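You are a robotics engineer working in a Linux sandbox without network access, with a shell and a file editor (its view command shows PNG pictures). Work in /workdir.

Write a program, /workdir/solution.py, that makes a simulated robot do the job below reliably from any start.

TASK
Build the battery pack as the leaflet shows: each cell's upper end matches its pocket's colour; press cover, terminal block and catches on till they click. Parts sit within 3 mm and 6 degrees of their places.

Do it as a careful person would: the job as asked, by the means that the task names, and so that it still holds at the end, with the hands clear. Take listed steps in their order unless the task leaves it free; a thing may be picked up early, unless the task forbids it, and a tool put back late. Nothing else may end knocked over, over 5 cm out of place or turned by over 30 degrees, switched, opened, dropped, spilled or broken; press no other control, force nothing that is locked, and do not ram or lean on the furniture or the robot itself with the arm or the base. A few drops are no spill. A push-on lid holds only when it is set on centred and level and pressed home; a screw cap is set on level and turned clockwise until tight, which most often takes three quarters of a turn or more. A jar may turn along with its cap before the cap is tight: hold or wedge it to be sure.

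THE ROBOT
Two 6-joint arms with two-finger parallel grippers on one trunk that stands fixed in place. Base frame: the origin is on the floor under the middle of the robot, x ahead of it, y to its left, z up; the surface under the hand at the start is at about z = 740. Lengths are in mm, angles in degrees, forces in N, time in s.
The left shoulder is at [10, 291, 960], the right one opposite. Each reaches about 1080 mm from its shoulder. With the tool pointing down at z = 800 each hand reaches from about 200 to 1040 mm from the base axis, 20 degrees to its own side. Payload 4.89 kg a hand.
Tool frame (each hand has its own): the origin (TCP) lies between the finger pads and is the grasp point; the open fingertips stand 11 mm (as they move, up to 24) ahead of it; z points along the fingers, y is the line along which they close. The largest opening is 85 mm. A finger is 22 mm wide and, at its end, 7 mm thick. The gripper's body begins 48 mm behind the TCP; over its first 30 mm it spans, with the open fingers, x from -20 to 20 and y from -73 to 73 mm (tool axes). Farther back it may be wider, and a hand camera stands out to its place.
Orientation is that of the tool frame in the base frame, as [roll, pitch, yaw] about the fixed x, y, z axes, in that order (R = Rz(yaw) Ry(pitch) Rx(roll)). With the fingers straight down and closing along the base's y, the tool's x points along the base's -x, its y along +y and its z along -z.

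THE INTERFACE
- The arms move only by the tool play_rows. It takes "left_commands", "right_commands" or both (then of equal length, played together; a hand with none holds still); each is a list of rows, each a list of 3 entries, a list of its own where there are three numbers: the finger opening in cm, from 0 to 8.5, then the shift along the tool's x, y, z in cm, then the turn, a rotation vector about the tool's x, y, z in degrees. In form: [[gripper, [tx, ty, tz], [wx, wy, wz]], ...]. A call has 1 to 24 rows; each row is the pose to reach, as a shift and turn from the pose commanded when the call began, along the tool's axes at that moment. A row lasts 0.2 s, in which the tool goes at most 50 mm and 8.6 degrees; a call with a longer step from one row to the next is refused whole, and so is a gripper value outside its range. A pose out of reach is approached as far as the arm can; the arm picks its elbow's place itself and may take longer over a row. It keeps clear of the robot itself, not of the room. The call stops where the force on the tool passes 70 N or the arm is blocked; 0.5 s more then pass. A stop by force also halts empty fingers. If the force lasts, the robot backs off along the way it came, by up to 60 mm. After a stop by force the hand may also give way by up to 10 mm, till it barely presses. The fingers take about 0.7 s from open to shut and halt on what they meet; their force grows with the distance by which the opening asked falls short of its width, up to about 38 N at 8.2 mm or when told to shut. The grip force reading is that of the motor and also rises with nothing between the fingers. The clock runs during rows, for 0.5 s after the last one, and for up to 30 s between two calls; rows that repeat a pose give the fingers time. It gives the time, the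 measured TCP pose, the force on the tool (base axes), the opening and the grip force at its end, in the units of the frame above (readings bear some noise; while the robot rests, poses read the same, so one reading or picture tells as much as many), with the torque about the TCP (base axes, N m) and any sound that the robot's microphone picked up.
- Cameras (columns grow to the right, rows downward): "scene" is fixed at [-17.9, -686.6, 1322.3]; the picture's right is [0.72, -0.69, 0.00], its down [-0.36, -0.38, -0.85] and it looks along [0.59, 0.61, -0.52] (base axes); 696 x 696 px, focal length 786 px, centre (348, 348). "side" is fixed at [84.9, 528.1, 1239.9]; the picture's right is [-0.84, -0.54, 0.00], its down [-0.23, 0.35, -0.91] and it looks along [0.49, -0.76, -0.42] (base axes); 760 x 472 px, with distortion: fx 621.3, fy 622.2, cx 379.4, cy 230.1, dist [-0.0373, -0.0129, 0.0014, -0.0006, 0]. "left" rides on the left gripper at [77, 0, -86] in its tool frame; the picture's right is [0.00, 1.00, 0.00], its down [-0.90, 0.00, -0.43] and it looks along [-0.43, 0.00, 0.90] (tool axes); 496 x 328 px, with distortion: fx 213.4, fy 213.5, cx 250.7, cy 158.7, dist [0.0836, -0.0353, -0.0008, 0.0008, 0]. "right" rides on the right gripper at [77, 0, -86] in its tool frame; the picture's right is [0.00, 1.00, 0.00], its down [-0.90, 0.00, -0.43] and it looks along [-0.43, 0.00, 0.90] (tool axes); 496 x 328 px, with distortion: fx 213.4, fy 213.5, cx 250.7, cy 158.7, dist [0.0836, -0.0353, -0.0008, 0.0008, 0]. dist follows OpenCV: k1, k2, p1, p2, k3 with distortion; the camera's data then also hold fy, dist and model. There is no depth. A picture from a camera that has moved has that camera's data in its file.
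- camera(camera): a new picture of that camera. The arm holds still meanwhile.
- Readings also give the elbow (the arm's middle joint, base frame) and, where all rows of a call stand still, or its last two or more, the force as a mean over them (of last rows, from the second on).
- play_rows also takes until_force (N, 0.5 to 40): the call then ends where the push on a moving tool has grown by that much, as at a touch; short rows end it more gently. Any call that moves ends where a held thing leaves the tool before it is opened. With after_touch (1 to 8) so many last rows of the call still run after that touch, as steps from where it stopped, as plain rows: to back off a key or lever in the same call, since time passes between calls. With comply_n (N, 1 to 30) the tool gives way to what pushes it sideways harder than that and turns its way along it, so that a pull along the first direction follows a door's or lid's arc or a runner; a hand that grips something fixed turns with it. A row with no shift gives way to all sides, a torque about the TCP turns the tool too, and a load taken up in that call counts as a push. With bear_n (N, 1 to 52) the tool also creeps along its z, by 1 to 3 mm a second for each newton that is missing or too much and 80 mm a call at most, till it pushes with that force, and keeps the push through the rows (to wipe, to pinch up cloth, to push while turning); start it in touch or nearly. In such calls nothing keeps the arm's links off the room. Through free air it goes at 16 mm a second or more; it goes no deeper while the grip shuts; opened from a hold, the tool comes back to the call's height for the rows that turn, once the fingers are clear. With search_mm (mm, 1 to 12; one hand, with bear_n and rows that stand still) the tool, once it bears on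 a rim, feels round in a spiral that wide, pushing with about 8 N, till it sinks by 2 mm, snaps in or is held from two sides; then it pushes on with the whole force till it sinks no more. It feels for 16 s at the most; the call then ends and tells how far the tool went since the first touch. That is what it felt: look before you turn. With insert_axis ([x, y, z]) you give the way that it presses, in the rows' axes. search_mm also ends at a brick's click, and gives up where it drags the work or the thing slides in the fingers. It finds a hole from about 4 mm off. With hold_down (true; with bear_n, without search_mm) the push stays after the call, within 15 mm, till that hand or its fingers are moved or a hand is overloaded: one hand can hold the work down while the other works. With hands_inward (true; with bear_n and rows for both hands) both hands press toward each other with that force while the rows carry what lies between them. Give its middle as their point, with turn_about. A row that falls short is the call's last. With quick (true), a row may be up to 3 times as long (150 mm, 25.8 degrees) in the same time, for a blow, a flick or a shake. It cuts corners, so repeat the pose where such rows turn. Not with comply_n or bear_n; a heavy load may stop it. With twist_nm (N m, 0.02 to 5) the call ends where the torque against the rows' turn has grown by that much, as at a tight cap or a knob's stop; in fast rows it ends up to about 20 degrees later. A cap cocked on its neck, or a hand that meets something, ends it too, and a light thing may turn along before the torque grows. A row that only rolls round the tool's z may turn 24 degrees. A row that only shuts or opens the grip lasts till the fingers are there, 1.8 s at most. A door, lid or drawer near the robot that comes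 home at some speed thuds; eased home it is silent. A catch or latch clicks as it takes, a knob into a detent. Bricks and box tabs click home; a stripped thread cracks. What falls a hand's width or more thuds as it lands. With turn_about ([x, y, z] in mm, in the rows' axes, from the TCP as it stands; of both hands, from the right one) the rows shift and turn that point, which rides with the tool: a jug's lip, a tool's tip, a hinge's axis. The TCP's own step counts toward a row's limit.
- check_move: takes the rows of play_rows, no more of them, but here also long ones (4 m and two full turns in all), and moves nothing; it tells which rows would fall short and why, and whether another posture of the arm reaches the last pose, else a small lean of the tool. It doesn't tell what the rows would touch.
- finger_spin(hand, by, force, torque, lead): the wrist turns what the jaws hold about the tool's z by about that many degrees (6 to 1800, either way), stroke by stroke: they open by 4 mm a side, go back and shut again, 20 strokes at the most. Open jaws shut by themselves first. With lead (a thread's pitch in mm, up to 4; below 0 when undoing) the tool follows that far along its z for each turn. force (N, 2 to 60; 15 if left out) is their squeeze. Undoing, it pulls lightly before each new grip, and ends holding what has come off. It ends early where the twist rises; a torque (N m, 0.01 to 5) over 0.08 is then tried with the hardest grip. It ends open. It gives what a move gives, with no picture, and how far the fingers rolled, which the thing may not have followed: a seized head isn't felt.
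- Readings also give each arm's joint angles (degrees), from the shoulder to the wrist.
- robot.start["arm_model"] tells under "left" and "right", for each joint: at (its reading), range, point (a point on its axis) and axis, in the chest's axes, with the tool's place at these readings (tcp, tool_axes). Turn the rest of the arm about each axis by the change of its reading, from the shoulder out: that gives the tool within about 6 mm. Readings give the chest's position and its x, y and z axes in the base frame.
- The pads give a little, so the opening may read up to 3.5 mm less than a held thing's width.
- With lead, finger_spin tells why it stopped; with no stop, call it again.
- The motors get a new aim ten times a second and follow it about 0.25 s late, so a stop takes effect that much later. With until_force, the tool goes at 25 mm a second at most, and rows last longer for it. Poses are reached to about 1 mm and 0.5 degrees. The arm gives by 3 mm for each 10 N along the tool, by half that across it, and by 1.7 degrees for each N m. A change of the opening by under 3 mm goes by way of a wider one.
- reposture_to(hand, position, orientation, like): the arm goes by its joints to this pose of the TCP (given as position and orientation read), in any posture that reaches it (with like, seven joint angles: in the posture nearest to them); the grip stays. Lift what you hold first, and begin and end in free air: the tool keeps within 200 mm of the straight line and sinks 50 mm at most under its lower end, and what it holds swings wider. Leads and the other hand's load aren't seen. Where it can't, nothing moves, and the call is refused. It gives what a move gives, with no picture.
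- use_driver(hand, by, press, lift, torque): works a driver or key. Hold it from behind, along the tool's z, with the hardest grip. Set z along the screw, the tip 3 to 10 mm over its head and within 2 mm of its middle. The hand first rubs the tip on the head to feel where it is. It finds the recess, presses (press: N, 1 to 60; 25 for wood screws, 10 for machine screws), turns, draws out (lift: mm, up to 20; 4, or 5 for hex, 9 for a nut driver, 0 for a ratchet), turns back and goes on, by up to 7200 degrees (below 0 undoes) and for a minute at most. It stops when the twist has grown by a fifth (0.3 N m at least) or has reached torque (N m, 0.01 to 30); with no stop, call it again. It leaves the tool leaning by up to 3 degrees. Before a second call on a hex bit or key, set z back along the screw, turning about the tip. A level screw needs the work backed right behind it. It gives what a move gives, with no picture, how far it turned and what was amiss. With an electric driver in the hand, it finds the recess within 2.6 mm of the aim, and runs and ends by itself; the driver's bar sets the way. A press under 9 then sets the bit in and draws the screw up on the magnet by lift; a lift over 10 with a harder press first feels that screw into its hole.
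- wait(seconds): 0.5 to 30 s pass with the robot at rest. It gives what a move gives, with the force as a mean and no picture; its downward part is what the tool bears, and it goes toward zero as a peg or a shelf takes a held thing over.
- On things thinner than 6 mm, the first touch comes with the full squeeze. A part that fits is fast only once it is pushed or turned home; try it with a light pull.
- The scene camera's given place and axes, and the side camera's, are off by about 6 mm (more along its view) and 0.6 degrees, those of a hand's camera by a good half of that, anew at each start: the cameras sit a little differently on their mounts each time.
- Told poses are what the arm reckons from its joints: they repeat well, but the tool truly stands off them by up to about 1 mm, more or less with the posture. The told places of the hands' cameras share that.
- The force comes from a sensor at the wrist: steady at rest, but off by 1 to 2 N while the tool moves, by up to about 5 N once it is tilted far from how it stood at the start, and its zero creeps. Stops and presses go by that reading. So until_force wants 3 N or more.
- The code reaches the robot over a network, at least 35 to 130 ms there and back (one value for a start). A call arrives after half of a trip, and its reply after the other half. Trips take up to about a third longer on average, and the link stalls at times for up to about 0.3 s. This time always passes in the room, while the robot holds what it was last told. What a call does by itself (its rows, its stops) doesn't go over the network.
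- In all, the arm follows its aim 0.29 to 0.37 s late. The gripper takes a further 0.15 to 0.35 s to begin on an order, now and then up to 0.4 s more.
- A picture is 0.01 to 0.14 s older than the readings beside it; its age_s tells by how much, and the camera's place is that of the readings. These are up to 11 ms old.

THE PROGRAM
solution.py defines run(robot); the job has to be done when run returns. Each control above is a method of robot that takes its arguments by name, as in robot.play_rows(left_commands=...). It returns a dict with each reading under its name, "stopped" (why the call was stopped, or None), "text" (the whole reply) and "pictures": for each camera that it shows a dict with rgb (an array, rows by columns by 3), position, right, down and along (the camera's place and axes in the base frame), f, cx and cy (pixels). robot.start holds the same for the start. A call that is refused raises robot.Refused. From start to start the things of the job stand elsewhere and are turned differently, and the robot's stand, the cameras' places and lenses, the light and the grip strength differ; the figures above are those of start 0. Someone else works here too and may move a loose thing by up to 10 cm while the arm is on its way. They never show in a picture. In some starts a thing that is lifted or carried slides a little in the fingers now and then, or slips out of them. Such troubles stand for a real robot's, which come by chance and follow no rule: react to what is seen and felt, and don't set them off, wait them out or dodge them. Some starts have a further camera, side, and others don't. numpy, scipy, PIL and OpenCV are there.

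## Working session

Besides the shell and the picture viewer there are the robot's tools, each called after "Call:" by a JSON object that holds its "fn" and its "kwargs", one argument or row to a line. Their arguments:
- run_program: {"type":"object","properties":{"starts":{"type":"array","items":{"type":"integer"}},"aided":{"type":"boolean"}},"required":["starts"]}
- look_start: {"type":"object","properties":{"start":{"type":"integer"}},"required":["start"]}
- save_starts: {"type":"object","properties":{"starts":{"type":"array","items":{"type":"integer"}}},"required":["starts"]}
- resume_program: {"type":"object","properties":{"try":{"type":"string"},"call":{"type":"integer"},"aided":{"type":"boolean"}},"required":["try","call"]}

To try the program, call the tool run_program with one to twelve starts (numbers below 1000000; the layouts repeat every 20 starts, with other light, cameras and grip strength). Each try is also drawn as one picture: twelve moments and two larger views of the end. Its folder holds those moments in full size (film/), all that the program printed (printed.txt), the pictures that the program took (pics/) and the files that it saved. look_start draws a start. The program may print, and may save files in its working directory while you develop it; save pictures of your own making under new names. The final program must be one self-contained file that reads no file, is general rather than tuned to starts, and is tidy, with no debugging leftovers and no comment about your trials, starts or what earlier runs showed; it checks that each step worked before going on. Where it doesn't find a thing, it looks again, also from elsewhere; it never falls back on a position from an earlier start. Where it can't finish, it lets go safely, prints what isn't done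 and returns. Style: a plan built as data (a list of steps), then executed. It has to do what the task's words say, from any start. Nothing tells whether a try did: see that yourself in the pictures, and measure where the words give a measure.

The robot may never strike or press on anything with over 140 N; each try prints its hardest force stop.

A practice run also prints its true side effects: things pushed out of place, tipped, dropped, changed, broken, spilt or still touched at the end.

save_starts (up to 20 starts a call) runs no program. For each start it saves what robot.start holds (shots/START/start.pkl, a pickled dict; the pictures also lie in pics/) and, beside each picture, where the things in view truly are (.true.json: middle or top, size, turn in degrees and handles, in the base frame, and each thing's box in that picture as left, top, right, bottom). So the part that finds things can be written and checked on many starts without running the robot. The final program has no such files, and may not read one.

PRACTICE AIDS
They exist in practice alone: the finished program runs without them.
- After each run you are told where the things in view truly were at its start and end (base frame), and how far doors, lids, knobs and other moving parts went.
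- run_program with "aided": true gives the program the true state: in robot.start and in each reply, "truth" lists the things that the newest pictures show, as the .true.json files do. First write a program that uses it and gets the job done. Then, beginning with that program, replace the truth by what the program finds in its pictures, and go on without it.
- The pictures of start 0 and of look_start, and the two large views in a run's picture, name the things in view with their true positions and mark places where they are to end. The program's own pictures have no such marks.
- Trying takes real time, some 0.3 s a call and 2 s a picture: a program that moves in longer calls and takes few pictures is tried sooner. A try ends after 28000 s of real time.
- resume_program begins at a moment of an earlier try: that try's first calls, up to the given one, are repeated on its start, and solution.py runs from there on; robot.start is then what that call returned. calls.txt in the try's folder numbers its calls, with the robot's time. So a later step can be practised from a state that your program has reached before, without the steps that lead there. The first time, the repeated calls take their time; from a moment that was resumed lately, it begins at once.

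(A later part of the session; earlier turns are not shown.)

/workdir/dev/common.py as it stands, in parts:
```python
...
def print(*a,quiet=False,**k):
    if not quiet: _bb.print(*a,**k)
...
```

View /workdir/dev/row143.png

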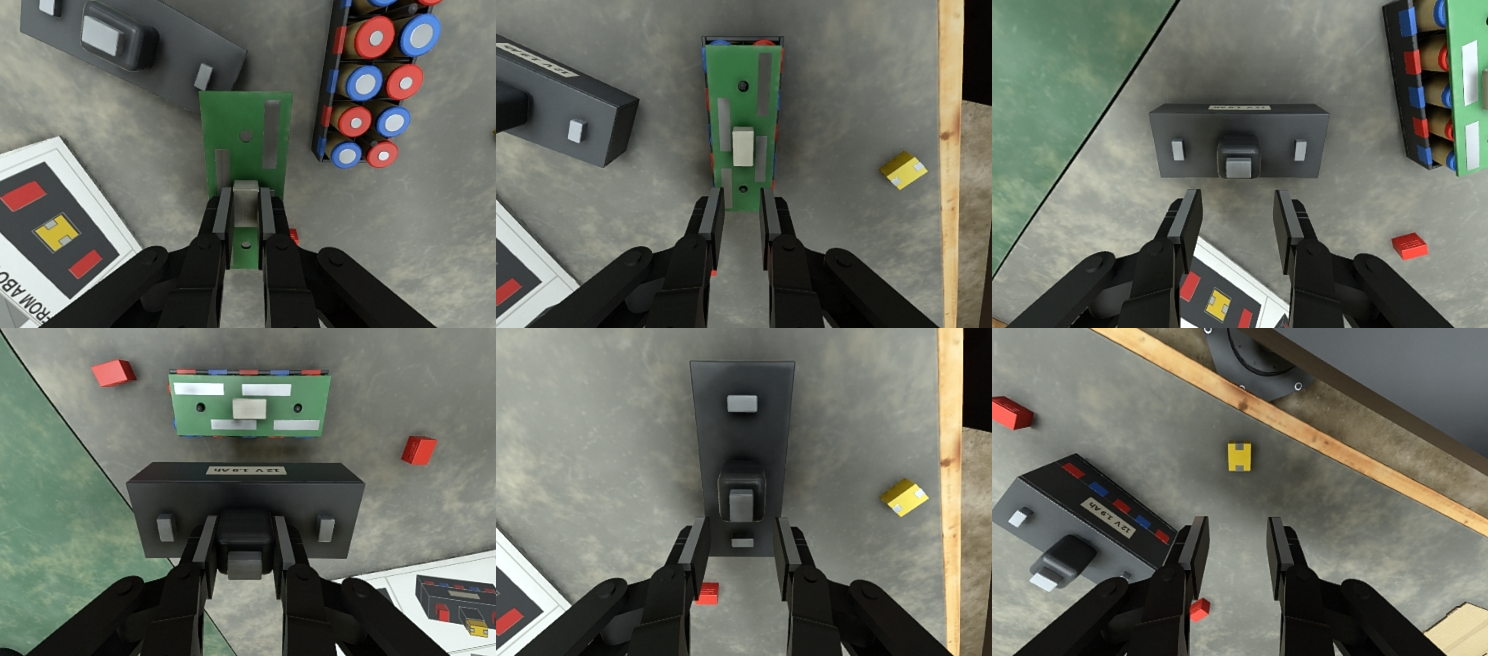

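Call:
{"fn": "run_program", "kwargs": {
  "starts": [153,154,155,156,157,158,159,160]
}}

```text
start 153: the program ran to its end; ended at 1246 s after 693 calls; force stops 0; side effects: none; picture: runs/026_start153/film.png
truly, at the start (base frame, mm): battery shell middle [431.0, 177.0, 767.0], turned -154.0 degrees; battery cell middle [508.0, 28.0, 761.0], turned -158.0 degrees; battery cell middle [733.0, 137.0, 761.0], turned 116.0 degrees; battery cell middle [591.0, -23.0, 761.0], turned 145.0 degrees; battery cell middle [718.0, -179.0, 761.0], turned -32.0 degrees; battery cell middle [648.0, 185.0, 761.0], turned 67.0 degrees; battery cell middle [700.0, 198.0, 761.0], turned -100.0 degrees; battery cell middle [630.0, 35.0, 761.0], turned 100.0 degrees; battery cell middle [541.0, 133.0, 761.0], turned -39.0 degrees; battery cell middle [462.0, 81.0, 761.0], turned 105.0 degrees; battery cell middle [497.0, -197.0, 761.0], turned 151.0 degrees; link plate middle [591.0, -158.0, 747.0], turned 107.0 degrees; battery cover middle [371.0, -283.0, 777.0], turned 93.0 degrees; terminal block middle [706.0, 90.0, 747.0], turned 90.0 degrees; release catch middle [682.0, -38.0, 749.0], turned 136.0 degrees; release catch middle [402.0, -66.0, 749.0], turned 1.0 degrees
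truly, at the end (base frame, mm): battery shell middle [430.0, 177.0, 767.0], turned -154.0 degrees; battery cell middle [459.0, 177.0, 765.0], turned -115.0 degrees; battery cell middle [447.0, 200.0, 765.0], turned -159.0 degrees; battery cell middle [423.0, 188.0, 765.0], turned 174.0 degrees; battery cell middle [400.0, 176.0, 765.0], turned -179.0 degrees; battery cell middle [482.0, 189.0, 765.0], turned 79.0 degrees; battery cell middle [471.0, 211.0, 765.0], turned -60.0 degrees; battery cell middle [388.0, 141.0, 765.0], turned 141.0 degrees; battery cell middle [412.0, 153.0, 765.0], turned -28.0 degrees; battery cell middle [435.0, 165.0, 765.0], turned 131.0 degrees; battery cell middle [377.0, 165.0, 765.0], turned 156.0 degrees; link plate middle [429.0, 177.0, 794.0], turned -154.0 degrees; battery cover middle [430.0, 177.0, 805.0], turned 26.0 degrees; terminal block middle [430.0, 177.0, 842.0], turned 26.0 degrees; release catch middle [387.0, 156.0, 814.0], turned -154.0 degrees; release catch middle [472.0, 197.0, 814.0], turned 27.0 degrees
cell 7: the cell, blue end up slipped out of the fingers
cell 7: the cell, blue end up slipped out of the fingers
cell 7: the cell, blue end up slipped out of the fingers
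cell 7: the cell, blue end up slipped out of the fingers
The battery pack is built.

start 154: the program ran to its end; ended at 888 s after 499 calls; force stops 0; side effects: none; picture: runs/026_start154/film.png
truly, at the start (base frame, mm): battery shell middle [472.0, 94.0, 767.0], turned -63.0 degrees; battery cell middle [675.0, 315.0, 761.0], turned 80.0 degrees; battery cell middle [573.0, 296.0, 761.0], turned 63.0 degrees; battery cell middle [377.0, 110.0, 761.0], turned -98.0 degrees; battery cell middle [341.0, 196.0, 761.0], turned -39.0 degrees; battery cell middle [512.0, 252.0, 761.0], turned 115.0 degrees; battery cell middle [648.0, 172.0, 761.0], turned -12.0 degrees; battery cell middle [535.0, 200.0, 761.0], turned 107.0 degrees; battery cell middle [644.0, 99.0, 761.0], turned -52.0 degrees; battery cell middle [414.0, 197.0, 761.0], turned 87.0 degrees; battery cell middle [467.0, 298.0, 761.0], turned 120.0 degrees; link plate middle [452.0, -101.0, 747.0], turned -177.0 degrees; battery cover middle [600.0, -75.0, 777.0], turned 40.0 degrees; terminal block middle [497.0, -31.0, 747.0], turned -153.0 degrees; release catch middle [643.0, -174.0, 749.0], turned 176.0 degrees; release catch middle [353.0, 29.0, 749.0], turned -47.0 degrees
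truly, at the end (base frame, mm): battery shell middle [472.0, 96.0, 767.0], turned -63.0 degrees; battery cell middle [472.0, 67.0, 765.0], turned 163.0 degrees; battery cell middle [460.0, 149.0, 765.0], turned -16.0 degrees; battery cell middle [437.0, 137.0, 765.0], turned -152.0 degrees; battery cell middle [461.0, 90.0, 765.0], turned -94.0 degrees; battery cell middle [507.0, 55.0, 765.0], turned 66.0 degrees; battery cell middle [472.0, 125.0, 765.0], turned -60.0 degrees; battery cell middle [483.0, 102.0, 765.0], turned 38.0 degrees; battery cell middle [496.0, 78.0, 765.0], turned -131.0 degrees; battery cell middle [449.0, 114.0, 765.0], turned 7.0 degrees; battery cell middle [484.0, 44.0, 765.0], turned 48.0 degrees; link plate middle [473.0, 96.0, 794.0], turned 117.0 degrees; battery cover middle [472.0, 96.0, 805.0], turned -64.0 degrees; terminal block middle [472.0, 96.0, 842.0], turned -64.0 degrees; release catch middle [451.0, 138.0, 814.0], turned 117.0 degrees; release catch middle [493.0, 54.0, 814.0], turned -64.0 degrees
cell 6: the cell, red end up slipped out of the fingers
The battery pack is built.

start 155: the program ran to its end; ended at 777 s after 473 calls; force stops 0; side effects: none; picture: runs/026_start155/film.png
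truly, at the start (base frame, mm): battery shell middle [625.0, -13.0, 767.0], turned -178.0 degrees; battery cell middle [491.0, 74.0, 761.0], turned 163.0 degrees; battery cell middle [602.0, 256.0, 761.0], turned 58.0 degrees; battery cell middle [385.0, 326.0, 761.0], turned -47.0 degrees; battery cell middle [413.0, 31.0, 761.0], turned 18.0 degrees; battery cell middle [670.0, 109.0, 761.0], turned 102.0 degrees; battery cell middle [413.0, 93.0, 761.0], turned 48.0 degrees; battery cell middle [639.0, 173.0, 761.0], turned 91.0 degrees; battery cell middle [435.0, -48.0, 761.0], turned 35.0 degrees; battery cell middle [668.0, 249.0, 761.0], turned 114.0 degrees; battery cell middle [354.0, 129.0, 761.0], turned 110.0 degrees; link plate middle [375.0, -137.0, 747.0], turned -156.0 degrees; battery cover middle [520.0, -161.0, 777.0], turned -95.0 degrees; terminal block middle [553.0, 92.0, 747.0], turned -137.0 degrees; release catch middle [598.0, -83.0, 749.0], turned -11.0 degrees; release catch middle [510.0, -25.0, 749.0], turned 113.0 degrees
truly, at the end (base frame, mm): battery shell middle [623.0, -12.0, 767.0], turned -178.0 degrees; battery cell middle [597.0, -26.0, 765.0], turned 150.0 degrees; battery cell middle [570.0, -27.0, 765.0], turned 74.0 degrees; battery cell middle [596.0, -1.0, 765.0], turned -22.0 degrees; battery cell middle [674.0, 2.0, 765.0], turned 33.0 degrees; battery cell middle [648.0, 2.0, 765.0], turned 88.0 degrees; battery cell middle [622.0, 1.0, 765.0], turned 54.0 degrees; battery cell middle [675.0, -24.0, 765.0], turned 78.0 degrees; battery cell middle [649.0, -24.0, 765.0], turned 53.0 degrees; battery cell middle [623.0, -25.0, 765.0], turned 116.0 degrees; battery cell middle [570.0, -2.0, 765.0], turned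 96.0 degrees; link plate middle [622.0, -12.0, 794.0], turned -178.0 degrees; battery cover middle [623.0, -12.0, 805.0], turned -178.0 degrees; terminal block middle [623.0, -12.0, 842.0], turned -178.0 degrees; release catch middle [576.0, -14.0, 814.0], turned -177.0 degrees; release catch middle [670.0, -11.0, 814.0], turned 3.0 degrees
The battery pack is built.

start 156: the program ran to its end; ended at 1017 s after 588 calls; force stops 0; side effects: none; picture: runs/026_start156/film.png
truly, at the start (base frame, mm): battery shell middle [502.0, 64.0, 767.0], turned -30.0 degrees; battery cell middle [616.0, 67.0, 761.0], turned 174.0 degrees; battery cell middle [595.0, 240.0, 761.0], turned 94.0 degrees; battery cell middle [332.0, 175.0, 761.0], turned -165.0 degrees; battery cell middle [603.0, 10.0, 761.0], turned 163.0 degrees; battery cell middle [521.0, 200.0, 761.0], turned 69.0 degrees; battery cell middle [575.0, 166.0, 761.0], turned -144.0 degrees; battery cell middle [378.0, 100.0, 761.0], turned 62.0 degrees; battery cell middle [664.0, -45.0, 761.0], turned 59.0 degrees; battery cell middle [393.0, 189.0, 761.0], turned 112.0 degrees; battery cell middle [319.0, -28.0, 761.0], turned 19.0 degrees; link plate middle [520.0, -143.0, 747.0], turned 93.0 degrees; battery cover middle [635.0, -198.0, 777.0], turned 74.0 degrees; terminal block middle [371.0, 6.0, 747.0], turned 141.0 degrees; release catch middle [433.0, -55.0, 749.0], turned -91.0 degrees; release catch middle [345.0, -78.0, 749.0], turned 166.0 degrees
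truly, at the end (base frame, mm): battery shell middle [501.0, 63.0, 767.0], turned -30.0 degrees; battery cell middle [530.0, 61.0, 765.0], turned 128.0 degrees; battery cell middle [462.0, 101.0, 765.0], turned 49.0 degrees; battery cell middle [494.0, 52.0, 765.0], turned 158.0 degrees; battery cell middle [449.0, 78.0, 765.0], turned 154.0 degrees; battery cell middle [507.0, 75.0, 765.0], turned 40.0 degrees; battery cell middle [485.0, 88.0, 765.0], turned -159.0 degrees; battery cell middle [553.0, 48.0, 765.0], turned 47.0 degrees; battery cell middle [517.0, 39.0, 765.0], turned -140.0 degrees; battery cell middle [472.0, 65.0, 765.0], turned 66.0 degrees; battery cell middle [540.0, 26.0, 765.0], turned -75.0 degrees; link plate middle [502.0, 64.0, 794.0], turned 150.0 degrees; battery cover middle [501.0, 63.0, 805.0], turned 150.0 degrees; terminal block middle [501.0, 63.0, 842.0], turned 151.0 degrees; release catch middle [460.0, 87.0, 814.0], turned -30.0 degrees; release catch middle [542.0, 40.0, 814.0], turned 150.0 degrees
cell 9: the cell, blue end up slipped out of the fingers
cell 10: the cell, red end up slipped out of the fingers
The battery pack is built.

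start 157: the program ran to its end; ended at 837 s after 495 calls; force stops 0; side effects: none; picture: runs/026_start157/film.png
truly, at the start (base frame, mm): battery shell middle [388.0, 293.0, 767.0], turned 39.0 degrees; battery cell middle [536.0, 29.0, 761.0], turned 111.0 degrees; battery cell middle [549.0, 267.0, 761.0], turned 100.0 degrees; battery cell middle [632.0, 30.0, 761.0], turned -27.0 degrees; battery cell middle [347.0, -56.0, 761.0], turned 115.0 degrees; battery cell middle [611.0, 213.0, 761.0], turned 66.0 degrees; battery cell middle [548.0, 204.0, 761.0], turned 153.0 degrees; battery cell middle [353.0, 76.0, 761.0], turned 129.0 degrees; battery cell middle [490.0, -18.0, 761.0], turned 24.0 degrees; battery cell middle [492.0, 189.0, 761.0], turned 103.0 degrees; battery cell middle [574.0, -54.0, 761.0], turned 42.0 degrees; link plate middle [424.0, -138.0, 747.0], turned 104.0 degrees; battery cover middle [577.0, -166.0, 777.0], turned -127.0 degrees; terminal block middle [526.0, 119.0, 747.0], turned 135.0 degrees; release catch middle [445.0, -4.0, 749.0], turned 74.0 degrees; release catch middle [660.0, -64.0, 749.0], turned 52.0 degrees
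truly, at the end (base frame, mm): battery shell middle [387.0, 295.0, 767.0], turned 39.0 degrees; battery cell middle [356.0, 251.0, 765.0], turned 163.0 degrees; battery cell middle [375.0, 267.0, 765.0], turned 125.0 degrees; battery cell middle [395.0, 285.0, 765.0], turned 10.0 degrees; battery cell middle [436.0, 318.0, 765.0], turned 141.0 degrees; battery cell middle [419.0, 338.0, 765.0], turned 121.0 degrees; battery cell middle [415.0, 301.0, 765.0], turned 86.0 degrees; battery cell middle [338.0, 272.0, 765.0], turned 154.0 degrees; battery cell middle [359.0, 289.0, 765.0], turned 78.0 degrees; battery cell middle [379.0, 305.0, 765.0], turned 142.0 degrees; battery cell middle [400.0, 321.0, 765.0], turned 60.0 degrees; link plate middle [387.0, 295.0, 794.0], turned -141.0 degrees; battery cover middle [387.0, 295.0, 805.0], turned -141.0 degrees; terminal block middle [387.0, 295.0, 842.0], turned 39.0 degrees; release catch middle [351.0, 265.0, 814.0], turned 39.0 degrees; release catch middle [424.0, 324.0, 814.0], turned 39.0 degrees
The battery pack is built.

start 158: the program ran to its end; ended at 781 s after 468 calls; force stops 0; side effects: none; picture: runs/026_start158/film.png
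truly, at the start (base frame, mm): battery shell middle [317.0, 334.0, 767.0], turned -111.0 degrees; battery cell middle [479.0, 39.0, 761.0], turned -28.0 degrees; battery cell middle [579.0, 201.0, 761.0], turned 125.0 degrees; battery cell middle [554.0, 280.0, 761.0], turned -103.0 degrees; battery cell middle [390.0, 180.0, 761.0], turned -87.0 degrees; battery cell middle [522.0, 236.0, 761.0], turned 121.0 degrees; battery cell middle [564.0, 156.0, 761.0], turned 13.0 degrees; battery cell middle [436.0, 237.0, 761.0], turned 55.0 degrees; battery cell middle [513.0, -33.0, 761.0], turned 75.0 degrees; battery cell middle [484.0, 350.0, 761.0], turned 78.0 degrees; battery cell middle [294.0, -101.0, 761.0], turned -6.0 degrees; link plate middle [321.0, 52.0, 747.0], turned 158.0 degrees; battery cover middle [429.0, -93.0, 777.0], turned -115.0 degrees; terminal block middle [592.0, 77.0, 747.0], turned -156.0 degrees; release catch middle [438.0, 119.0, 749.0], turned -42.0 degrees; release catch middle [330.0, 160.0, 749.0], turned -179.0 degrees
truly, at the end (base frame, mm): battery shell middle [317.0, 333.0, 767.0], turned -110.0 degrees; battery cell middle [320.0, 303.0, 765.0], turned 27.0 degrees; battery cell middle [312.0, 279.0, 765.0], turned -150.0 degrees; battery cell middle [296.0, 312.0, 765.0], turned 169.0 degrees; battery cell middle [323.0, 386.0, 765.0], turned 1.0 degrees; battery cell middle [329.0, 328.0, 765.0], turned -167.0 degrees; battery cell middle [304.0, 337.0, 765.0], turned 80.0 degrees; battery cell middle [347.0, 378.0, 765.0], turned 110.0 degrees; battery cell middle [338.0, 353.0, 765.0], turned 161.0 degrees; battery cell middle [313.0, 362.0, 765.0], turned 115.0 degrees; battery cell middle [286.0, 288.0, 765.0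], turned 43.0 degrees; link plate middle [316.0, 333.0, 794.0], turned -110.0 degrees; battery cover middle [317.0, 333.0, 805.0], turned -109.0 degrees; terminal block middle [317.0, 333.0, 842.0], turned -109.0 degrees; release catch middle [302.0, 288.0, 814.0], turned 71.0 degrees; release catch middle [332.0, 377.0, 814.0], turned -109.0 degrees
The battery pack is built.

start 159: the program ran to its end; ended at 1164 s after 643 calls; force stops 0; side effects: none; picture: runs/026_start159/film.png
truly, at the start (base frame, mm): battery shell middle [513.0, 13.0, 767.0], turned -90.0 degrees; battery cell middle [463.0, 215.0, 761.0], turned -107.0 degrees; battery cell middle [630.0, 142.0, 761.0], turned 125.0 degrees; battery cell middle [350.0, 178.0, 761.0], turned 103.0 degrees; battery cell middle [404.0, 31.0, 761.0], turned 49.0 degrees; battery cell middle [563.0, 226.0, 761.0], turned 102.0 degrees; battery cell middle [440.0, 97.0, 761.0], turned 137.0 degrees; battery cell middle [530.0, 152.0, 761.0], turned 81.0 degrees; battery cell middle [595.0, 52.0, 761.0], turned -146.0 degrees; battery cell middle [585.0, 173.0, 761.0], turned 102.0 degrees; battery cell middle [519.0, 268.0, 761.0], turned 177.0 degrees; link plate middle [524.0, -147.0, 747.0], turned -136.0 degrees; battery cover middle [346.0, -129.0, 777.0], turned 49.0 degrees; terminal block middle [681.0, -230.0, 747.0], turned -158.0 degrees; release catch middle [623.0, -6.0, 749.0], turned -155.0 degrees; release catch middle [387.0, -27.0, 749.0], turned -13.0 degrees
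truly, at the end (base frame, mm): battery shell middle [514.0, 13.0, 767.0], turned -90.0 degrees; battery cell middle [501.0, 13.0, 765.0], turned -10.0 degrees; battery cell middle [528.0, -39.0, 765.0], turned 49.0 degrees; battery cell middle [502.0, -39.0, 765.0], turned 47.0 degrees; battery cell middle [527.0, 40.0, 765.0], turned -25.0 degrees; battery cell middle [501.0, 39.0, 765.0], turned 176.0 degrees; battery cell middle [528.0, -12.0, 765.0], turned -148.0 degrees; battery cell middle [528.0, 13.0, 765.0], turned 171.0 degrees; battery cell middle [502.0, -13.0, 765.0], turned 57.0 degrees; battery cell middle [526.0, 65.0, 765.0], turned 176.0 degrees; battery cell middle [501.0, 66.0, 765.0], turned 101.0 degrees; link plate middle [514.0, 13.0, 794.0], turned 90.0 degrees; battery cover middle [514.0, 13.0, 805.0], turned 90.0 degrees; terminal block middle [514.0, 13.0, 842.0], turned 91.0 degrees; release catch middle [514.0, -34.0, 814.0], turned -89.0 degrees; release catch middle [514.0, 60.0, 814.0], turned -90.0 degrees
cell 2: the cell, red end up slipped out of the fingers
cell 10: the cell, red end up slipped out of the fingers
cell 10: the cell, red end up slipped out of the fingers
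The battery pack is built.

start 160: the program ran to its end; ended at 1011 s after 580 calls; force stops 0; side effects: none; picture: runs/026_start160/film.png
truly, at the start (base frame, mm): battery shell middle [466.0, -115.0, 767.0], turned 11.0 degrees; battery cell middle [524.0, -44.0, 761.0], turned 152.0 degrees; battery cell middle [650.0, -31.0, 761.0], turned 125.0 degrees; battery cell middle [420.0, 71.0, 761.0], turned 26.0 degrees; battery cell middle [426.0, -29.0, 761.0], turned 83.0 degrees; battery cell middle [577.0, 32.0, 761.0], turned 108.0 degrees; battery cell middle [600.0, -19.0, 761.0], turned -91.0 degrees; battery cell middle [484.0, 25.0, 761.0], turned 72.0 degrees; battery cell middle [649.0, 47.0, 761.0], turned -84.0 degrees; battery cell middle [596.0, 125.0, 761.0], turned 104.0 degrees; battery cell middle [300.0, -258.0, 761.0], turned 124.0 degrees; link plate middle [570.0, -395.0, 747.0], turned -21.0 degrees; battery cover middle [489.0, -245.0, 777.0], turned 57.0 degrees; terminal block middle [293.0, -205.0, 747.0], turned 120.0 degrees; release catch middle [620.0, -254.0, 749.0], turned 167.0 degrees; release catch middle [378.0, -302.0, 749.0], turned -24.0 degrees
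truly, at the end (base frame, mm): battery shell middle [462.0, -115.0, 767.0], turned 12.0 degrees; battery cell middle [485.0, -97.0, 765.0], turned -166.0 degrees; battery cell middle [511.0, -92.0, 765.0], turned 152.0 degrees; battery cell middle [491.0, -123.0, 765.0], turned 179.0 degrees; battery cell middle [434.0, -108.0, 765.0], turned 109.0 degrees; battery cell middle [459.0, -103.0, 765.0], turned 120.0 degrees; battery cell middle [413.0, -139.0, 765.0], turned -66.0 degrees; battery cell middle [408.0, -114.0, 765.0], turned 69.0 degrees; battery cell middle [464.0, -128.0, 765.0], turned -63.0 degrees; battery cell middle [439.0, -134.0, 765.0], turned -106.0 degrees; battery cell middle [516.0, -118.0, 765.0], turned 139.0 degrees; link plate middle [462.0, -115.0, 794.0], turned 12.0 degrees; battery cover middle [462.0, -115.0, 805.0], turned 12.0 degrees; terminal block middle [462.0, -115.0, 842.0], turned -168.0 degrees; release catch middle [416.0, -125.0, 814.0], turned -168.0 degrees; release catch middle [508.0, -106.0, 814.0], turned 12.0 degrees
cell 5: the cell, blue end up slipped out of the fingers
cell 6: the cell, red end up slipped out of the fingers
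The battery pack is built.
```

```bash
cd /workdir && cmp solution.py dev/solution_025.py && echo same && cat dev/measure25.py && ls runs | tail -12
```

```text
same
import numpy as np,glob,json,cv2
T={141:"587 -109 -81|575 -111 570 -86 605 -134 583 -163 592 -55 566 -60 609 -159 596 -81 600 -107 579 -137|588 -110 -81 587 -109 98 587 -109 99 594 -156 98 580 -63 -81",
142:"565 78 9|538 87 511 83 516 57 590 96 615 100 593 70 541 62 567 65 563 91 619 74|566 79 -172 565 78 -172 565 78 -171 519 72 -172 612 85 -171",
143:"381 -79 -112|383 -108 413 -35 349 -123 388 -26 393 -83 369 -74 374 -133 359 -99 378 -50 402 -59|381 -78 -112 381 -79 -112 381 -79 68 398 -35 -111 363 -122 -112",
144:"508 -95 -158|489 -117 463 -126 537 -98 503 -83 513 -107 478 -92 527 -73 454 -101 561 -88 551 -63|509 -94 -159 508 -95 -158 508 -95 -159 464 -112 22 551 -77 22",
145:"340 80 -162|311 84 394 84 335 93 320 60 361 100 369 76 344 67 286 77 295 52 386 108|341 81 -162 340 80 -163 340 80 17 385 94 -162 295 66 -162",
146:"628 72 16|656 67 624 84 649 92 631 60 574 71 598 78 675 100 682 74 606 53 581 45|627 73 16 628 72 -165 628 72 16 673 85 15 582 60 16",
147:"442 -38 178|416 -50 389 -50 467 -53 495 -27 441 -52 416 -24 494 -54 442 -26 468 -27 390 -23|442 -38 178 442 -38 -2 442 -38 -3 395 -36 -3 489 -40 177",
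148:"755 -40 -99|750 14 746 -12 738 -64 764 -69 768 -43 772 -16 760 -94 742 -39 776 9 734 -90|756 -40 81 755 -40 -98 755 -40 -98 748 -87 -98 762 6 -98",
149:"502 -54 2|475 -42 476 -68 529 -66 451 -69 450 -43 502 -68 502 -41 527 -40 553 -39 555 -65|502 -54 2 502 -54 2 502 -54 -178 455 -56 3 549 -52 2",
150:"529 -93 165|507 -74 526 -106 551 -114 482 -67 475 -93 500 -99 558 -88 583 -95 576 -120 532 -80|529 -93 -15 529 -93 165 529 -93 -15 575 -105 -14 484 -82 165",
151:"313 2 -47|320 -26 322 11 303 -7 304 30 358 -28 339 -45 286 49 267 31 285 13 340 -8|312 3 -46 313 2 134 313 2 -47 345 -32 -46 280 36 135",
152:"517 -68 -174|544 -79 518 -82 493 -84 463 -61 542 -52 515 -55 570 -76 490 -58 466 -87 567 -49|517 -68 -174 517 -68 -175 517 -68 6 564 -63 -175 470 -72 5"}
PK=np.array([(26.2*c,13.1*r) for r in(1,-1) for c in range(-2,3)]);ims=[]
for n,t in T.items():
    s,c,o=[np.array(x.split(),float) for x in t.split('|')];a=np.radians(s[2]);R=np.array([[np.cos(a),-np.sin(a)],[np.sin(a),np.cos(a)]])
    D=np.linalg.norm(((c.reshape(-1,2)-s[:2])@R)[:,None]-PK,axis=2);o=o.reshape(-1,3);l=(o[:,:2]-s[:2])@R;l[3:,0]=abs(l[3:,0])-47
    print(n,'pockets',len(set(D.argmin(1))),'cells',D.min(1).max().round(1),'others',np.linalg.norm(l,axis=1).max().round(1),'deg',abs((o[:,2]-s[2]+90)%180-90).max())
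    u,v=np.meshgrid(np.arange(-95,95,.5),np.arange(-60,60,.5));P=np.c_[np.c_[u.ravel(),-v.ravel()]@R.T+s[:2],0*u.ravel()+781];best=(-1,None)
    for f in glob.glob(f'runs/025_start{n}/pics/*t.json'):
        j=json.load(open(f))
        if np.linalg.norm(j['position'][:2]-s[:2])>200 or j['position'][2]>1050: continue
        L=(P-j['position'])@np.array([j['right'],j['down'],j['along']]).T;x=L[:,:2]/L[:,2:];r2=(x**2).sum(1,keepdims=True);px=x*(1+j['dist'][0]*r2+j['dist'][1]*r2**2)*j['f']+(j['cx'],j['cy'])
        im=cv2.remap(cv2.imread(f[:-4]+'png'),px.reshape(*u.shape,2).astype(np.float32),None,cv2.INTER_CUBIC);b,g,r=cv2.split(im.astype(float));m=(r>1.7*g+15)|(b>1.4*r+15)
        k=sum(min(.35,m[np.hypot(u-p[0],-v-p[1])<12].mean()) for p in PK)
        if k>best[0]: best=(k,im)
    cv2.putText(best[1],str(n),(5,20),0,.7,(0,255,255),2);ims.append(best[1])
cv2.imwrite('dev/polarity25.png',np.vstack([np.hstack(ims[i:i+4]) for i in(0,4,8)]))
E=[cv2.resize(cv2.imread(sorted(glob.glob(f'runs/025_start{n}/film/*.png'))[-1]),(400,400),interpolation=cv2.INTER_AREA) for n in T]
cv2.imwrite('dev/ends25.png',np.vstack([np.hstack(E[i:i+4]) for i in(0,4,8)]))
025_start149
025_start150
025_start151
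025_start152
026_start153
026_start154
026_start155
026_start156
026_start157
026_start158
026_start159
026_start160
```

```bash
cd /workdir && cat > dev/measure26.py <<'EOF'
import numpy as np,glob,json,cv2
T={153:(430,177,-154),154:(472,96,-63),155:(623,-12,-178),156:(501,63,-30),157:(387,295,39),158:(317,333,-110),159:(514,13,-90),160:(462,-115,12)}
PK=np.array([(26.2*c,13.1*r) for r in(1,-1) for c in range(-2,3)]);ims=[]
for n,s in T.items():
    s=np.array(s,float);a=np.radians(s[2]);R=np.array([[np.cos(a),-np.sin(a)],[np.sin(a),np.cos(a)]])
    u,v=np.meshgrid(np.arange(-95,95,.5),np.arange(-60,60,.5));P=np.c_[np.c_[u.ravel(),-v.ravel()]@R.T+s[:2],0*u.ravel()+781];best=(-1,None)
    for f in glob.glob(f'runs/026_start{n}/pics/*t.json'):
        j=json.load(open(f))
        if np.linalg.norm(j['position'][:2]-s[:2])>200 or j['position'][2]>1050: continue
        L=(P-j['position'])@np.array([j['right'],j['down'],j['along']]).T;x=L[:,:2]/L[:,2:];r2=(x**2).sum(1,keepdims=True);px=x*(1+j['dist'][0]*r2+j['dist'][1]*r2**2)*j['f']+(j['cx'],j['cy'])
        im=cv2.remap(cv2.imread(f[:-4]+'png'),px.reshape(*u.shape,2).astype(np.float32),None,cv2.INTER_CUBIC);b,g,r=cv2.split(im.astype(float));m=(r>1.7*g+15)|(b>1.4*r+15)
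        k=sum(min(.35,m[np.hypot(u-p[0],-v-p[1])<12].mean()) for p in PK)
        if k>best[0]: best=(k,im,f)
    print(n,best[2])
    cv2.putText(best[1],str(n),(5,20),0,.7,(0,255,255),2);ims.append(best[1])
cv2.imwrite('dev/polarity26.png',np.vstack([np.hstack(ims[i:i+4]) for i in(0,4)]))
E=[cv2.resize(cv2.imread(sorted(glob.glob(f'runs/026_start{n}/film/*.png'))[-1]),(400,400),interpolation=cv2.INTER_AREA) for n in T]
cv2.imwrite('dev/ends26.png',np.vstack([np.hstack(E[i:i+4]) for i in(0,4)]))
EOF
python3 dev/measure26.py; for d in runs/025_start* runs/026_start*; do echo "== $d"; cat $d/printed.txt | head -12; done; python3 -m py_compile solution.py && grep -nE "open\(|truth|pickle|imwrite|imread|np\.load|np\.save" solution.py
```

```text
153 runs/026_start153/pics/590_right.json
154 runs/026_start154/pics/393_left.json
155 runs/026_start155/pics/365_left.json
156 runs/026_start156/pics/477_left.json
157 runs/026_start157/pics/358_right.json
158 runs/026_start158/pics/348_right.json
159 runs/026_start159/pics/524_left.json
160 runs/026_start160/pics/466_right.json
== runs/025_start141
The battery pack is built.
== runs/025_start142
cell 5: the cell, blue end up slipped out of the fingers
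The battery pack is built.
== runs/025_start143
cell 5: the cell, blue end up slipped out of the fingers
cell 9: the cell, blue end up slipped out of the fingers
cell 9: the cell, blue end up slipped out of the fingers
The battery pack is built.
== runs/025_start144
The battery pack is built.
== runs/025_start145
first catch: the catch slipped out of the fingers
The battery pack is built.
== runs/025_start146
The battery pack is built.
== runs/025_start147
cell 1: the fingers missed the cell, blue end up
The battery pack is built.
== runs/025_start148
cell 6: the cell, red end up is not where it was seen
The battery pack is built.
== runs/025_start149
cell 4: the cell, red end up slipped out of the fingers
cell 6: the cell, red end up slipped out of the fingers
cell 10: the cell, red end up slipped out of the fingers
The battery pack is built.
== runs/025_start150
The battery pack is built.
== runs/025_start151
cell 1: the shell is no longer where it was seen
cover: the cover slipped out of the fingers
cover: the cover slipped out of the fingers
The battery pack is built.
== runs/025_start152
cell 4: the fingers missed the cell, red end up
The battery pack is built.
== runs/026_start153
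cell 7: the cell, blue end up slipped out of the fingers
cell 7: the cell, blue end up slipped out of the fingers
cell 7: the cell, blue end up slipped out of the fingers
cell 7: the cell, blue end up slipped out of the fingers
The battery pack is built.
== runs/026_start154
cell 6: the cell, red end up slipped out of the fingers
The battery pack is built.
== runs/026_start155
The battery pack is built.
== runs/026_start156
cell 9: the cell, blue end up slipped out of the fingers
cell 10: the cell, red end up slipped out of the fingers
The battery pack is built.
== runs/026_start157
The battery pack is built.
== runs/026_start158
The battery pack is built.
== runs/026_start159
cell 2: the cell, red end up slipped out of the fingers
cell 10: the cell, red end up slipped out of the fingers
cell 10: the cell, red end up slipped out of the fingers
The battery pack is built.
== runs/026_start160
cell 5: the cell, blue end up slipped out of the fingers
cell 6: the cell, red end up slipped out of the fingers
The battery pack is built.
```

View /workdir/dev/polarity26.png

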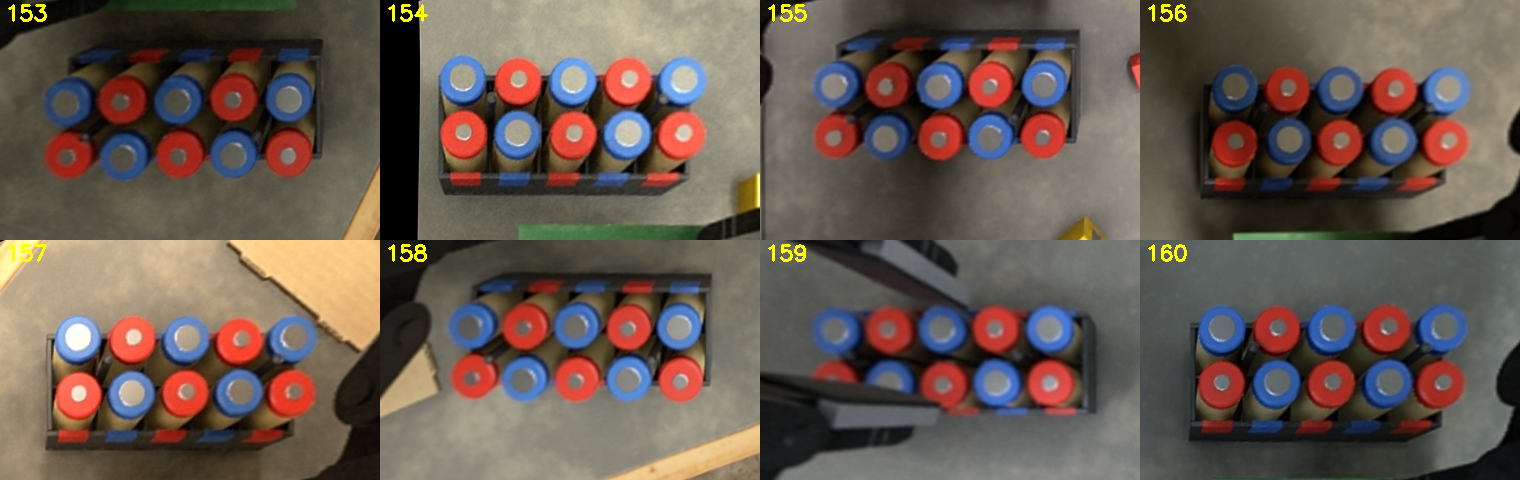

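View /workdir/dev/ends26.png

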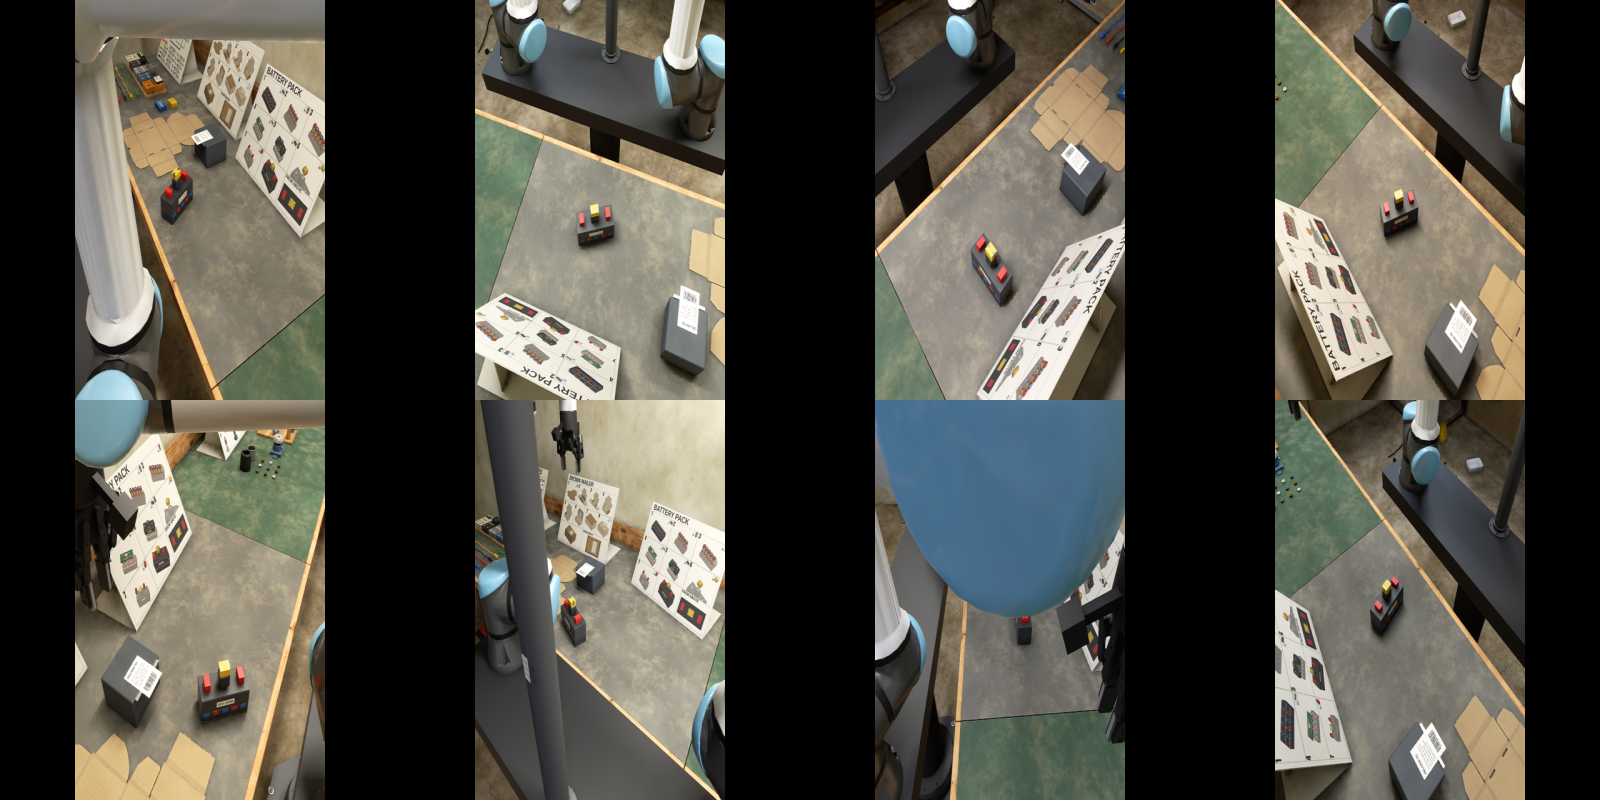

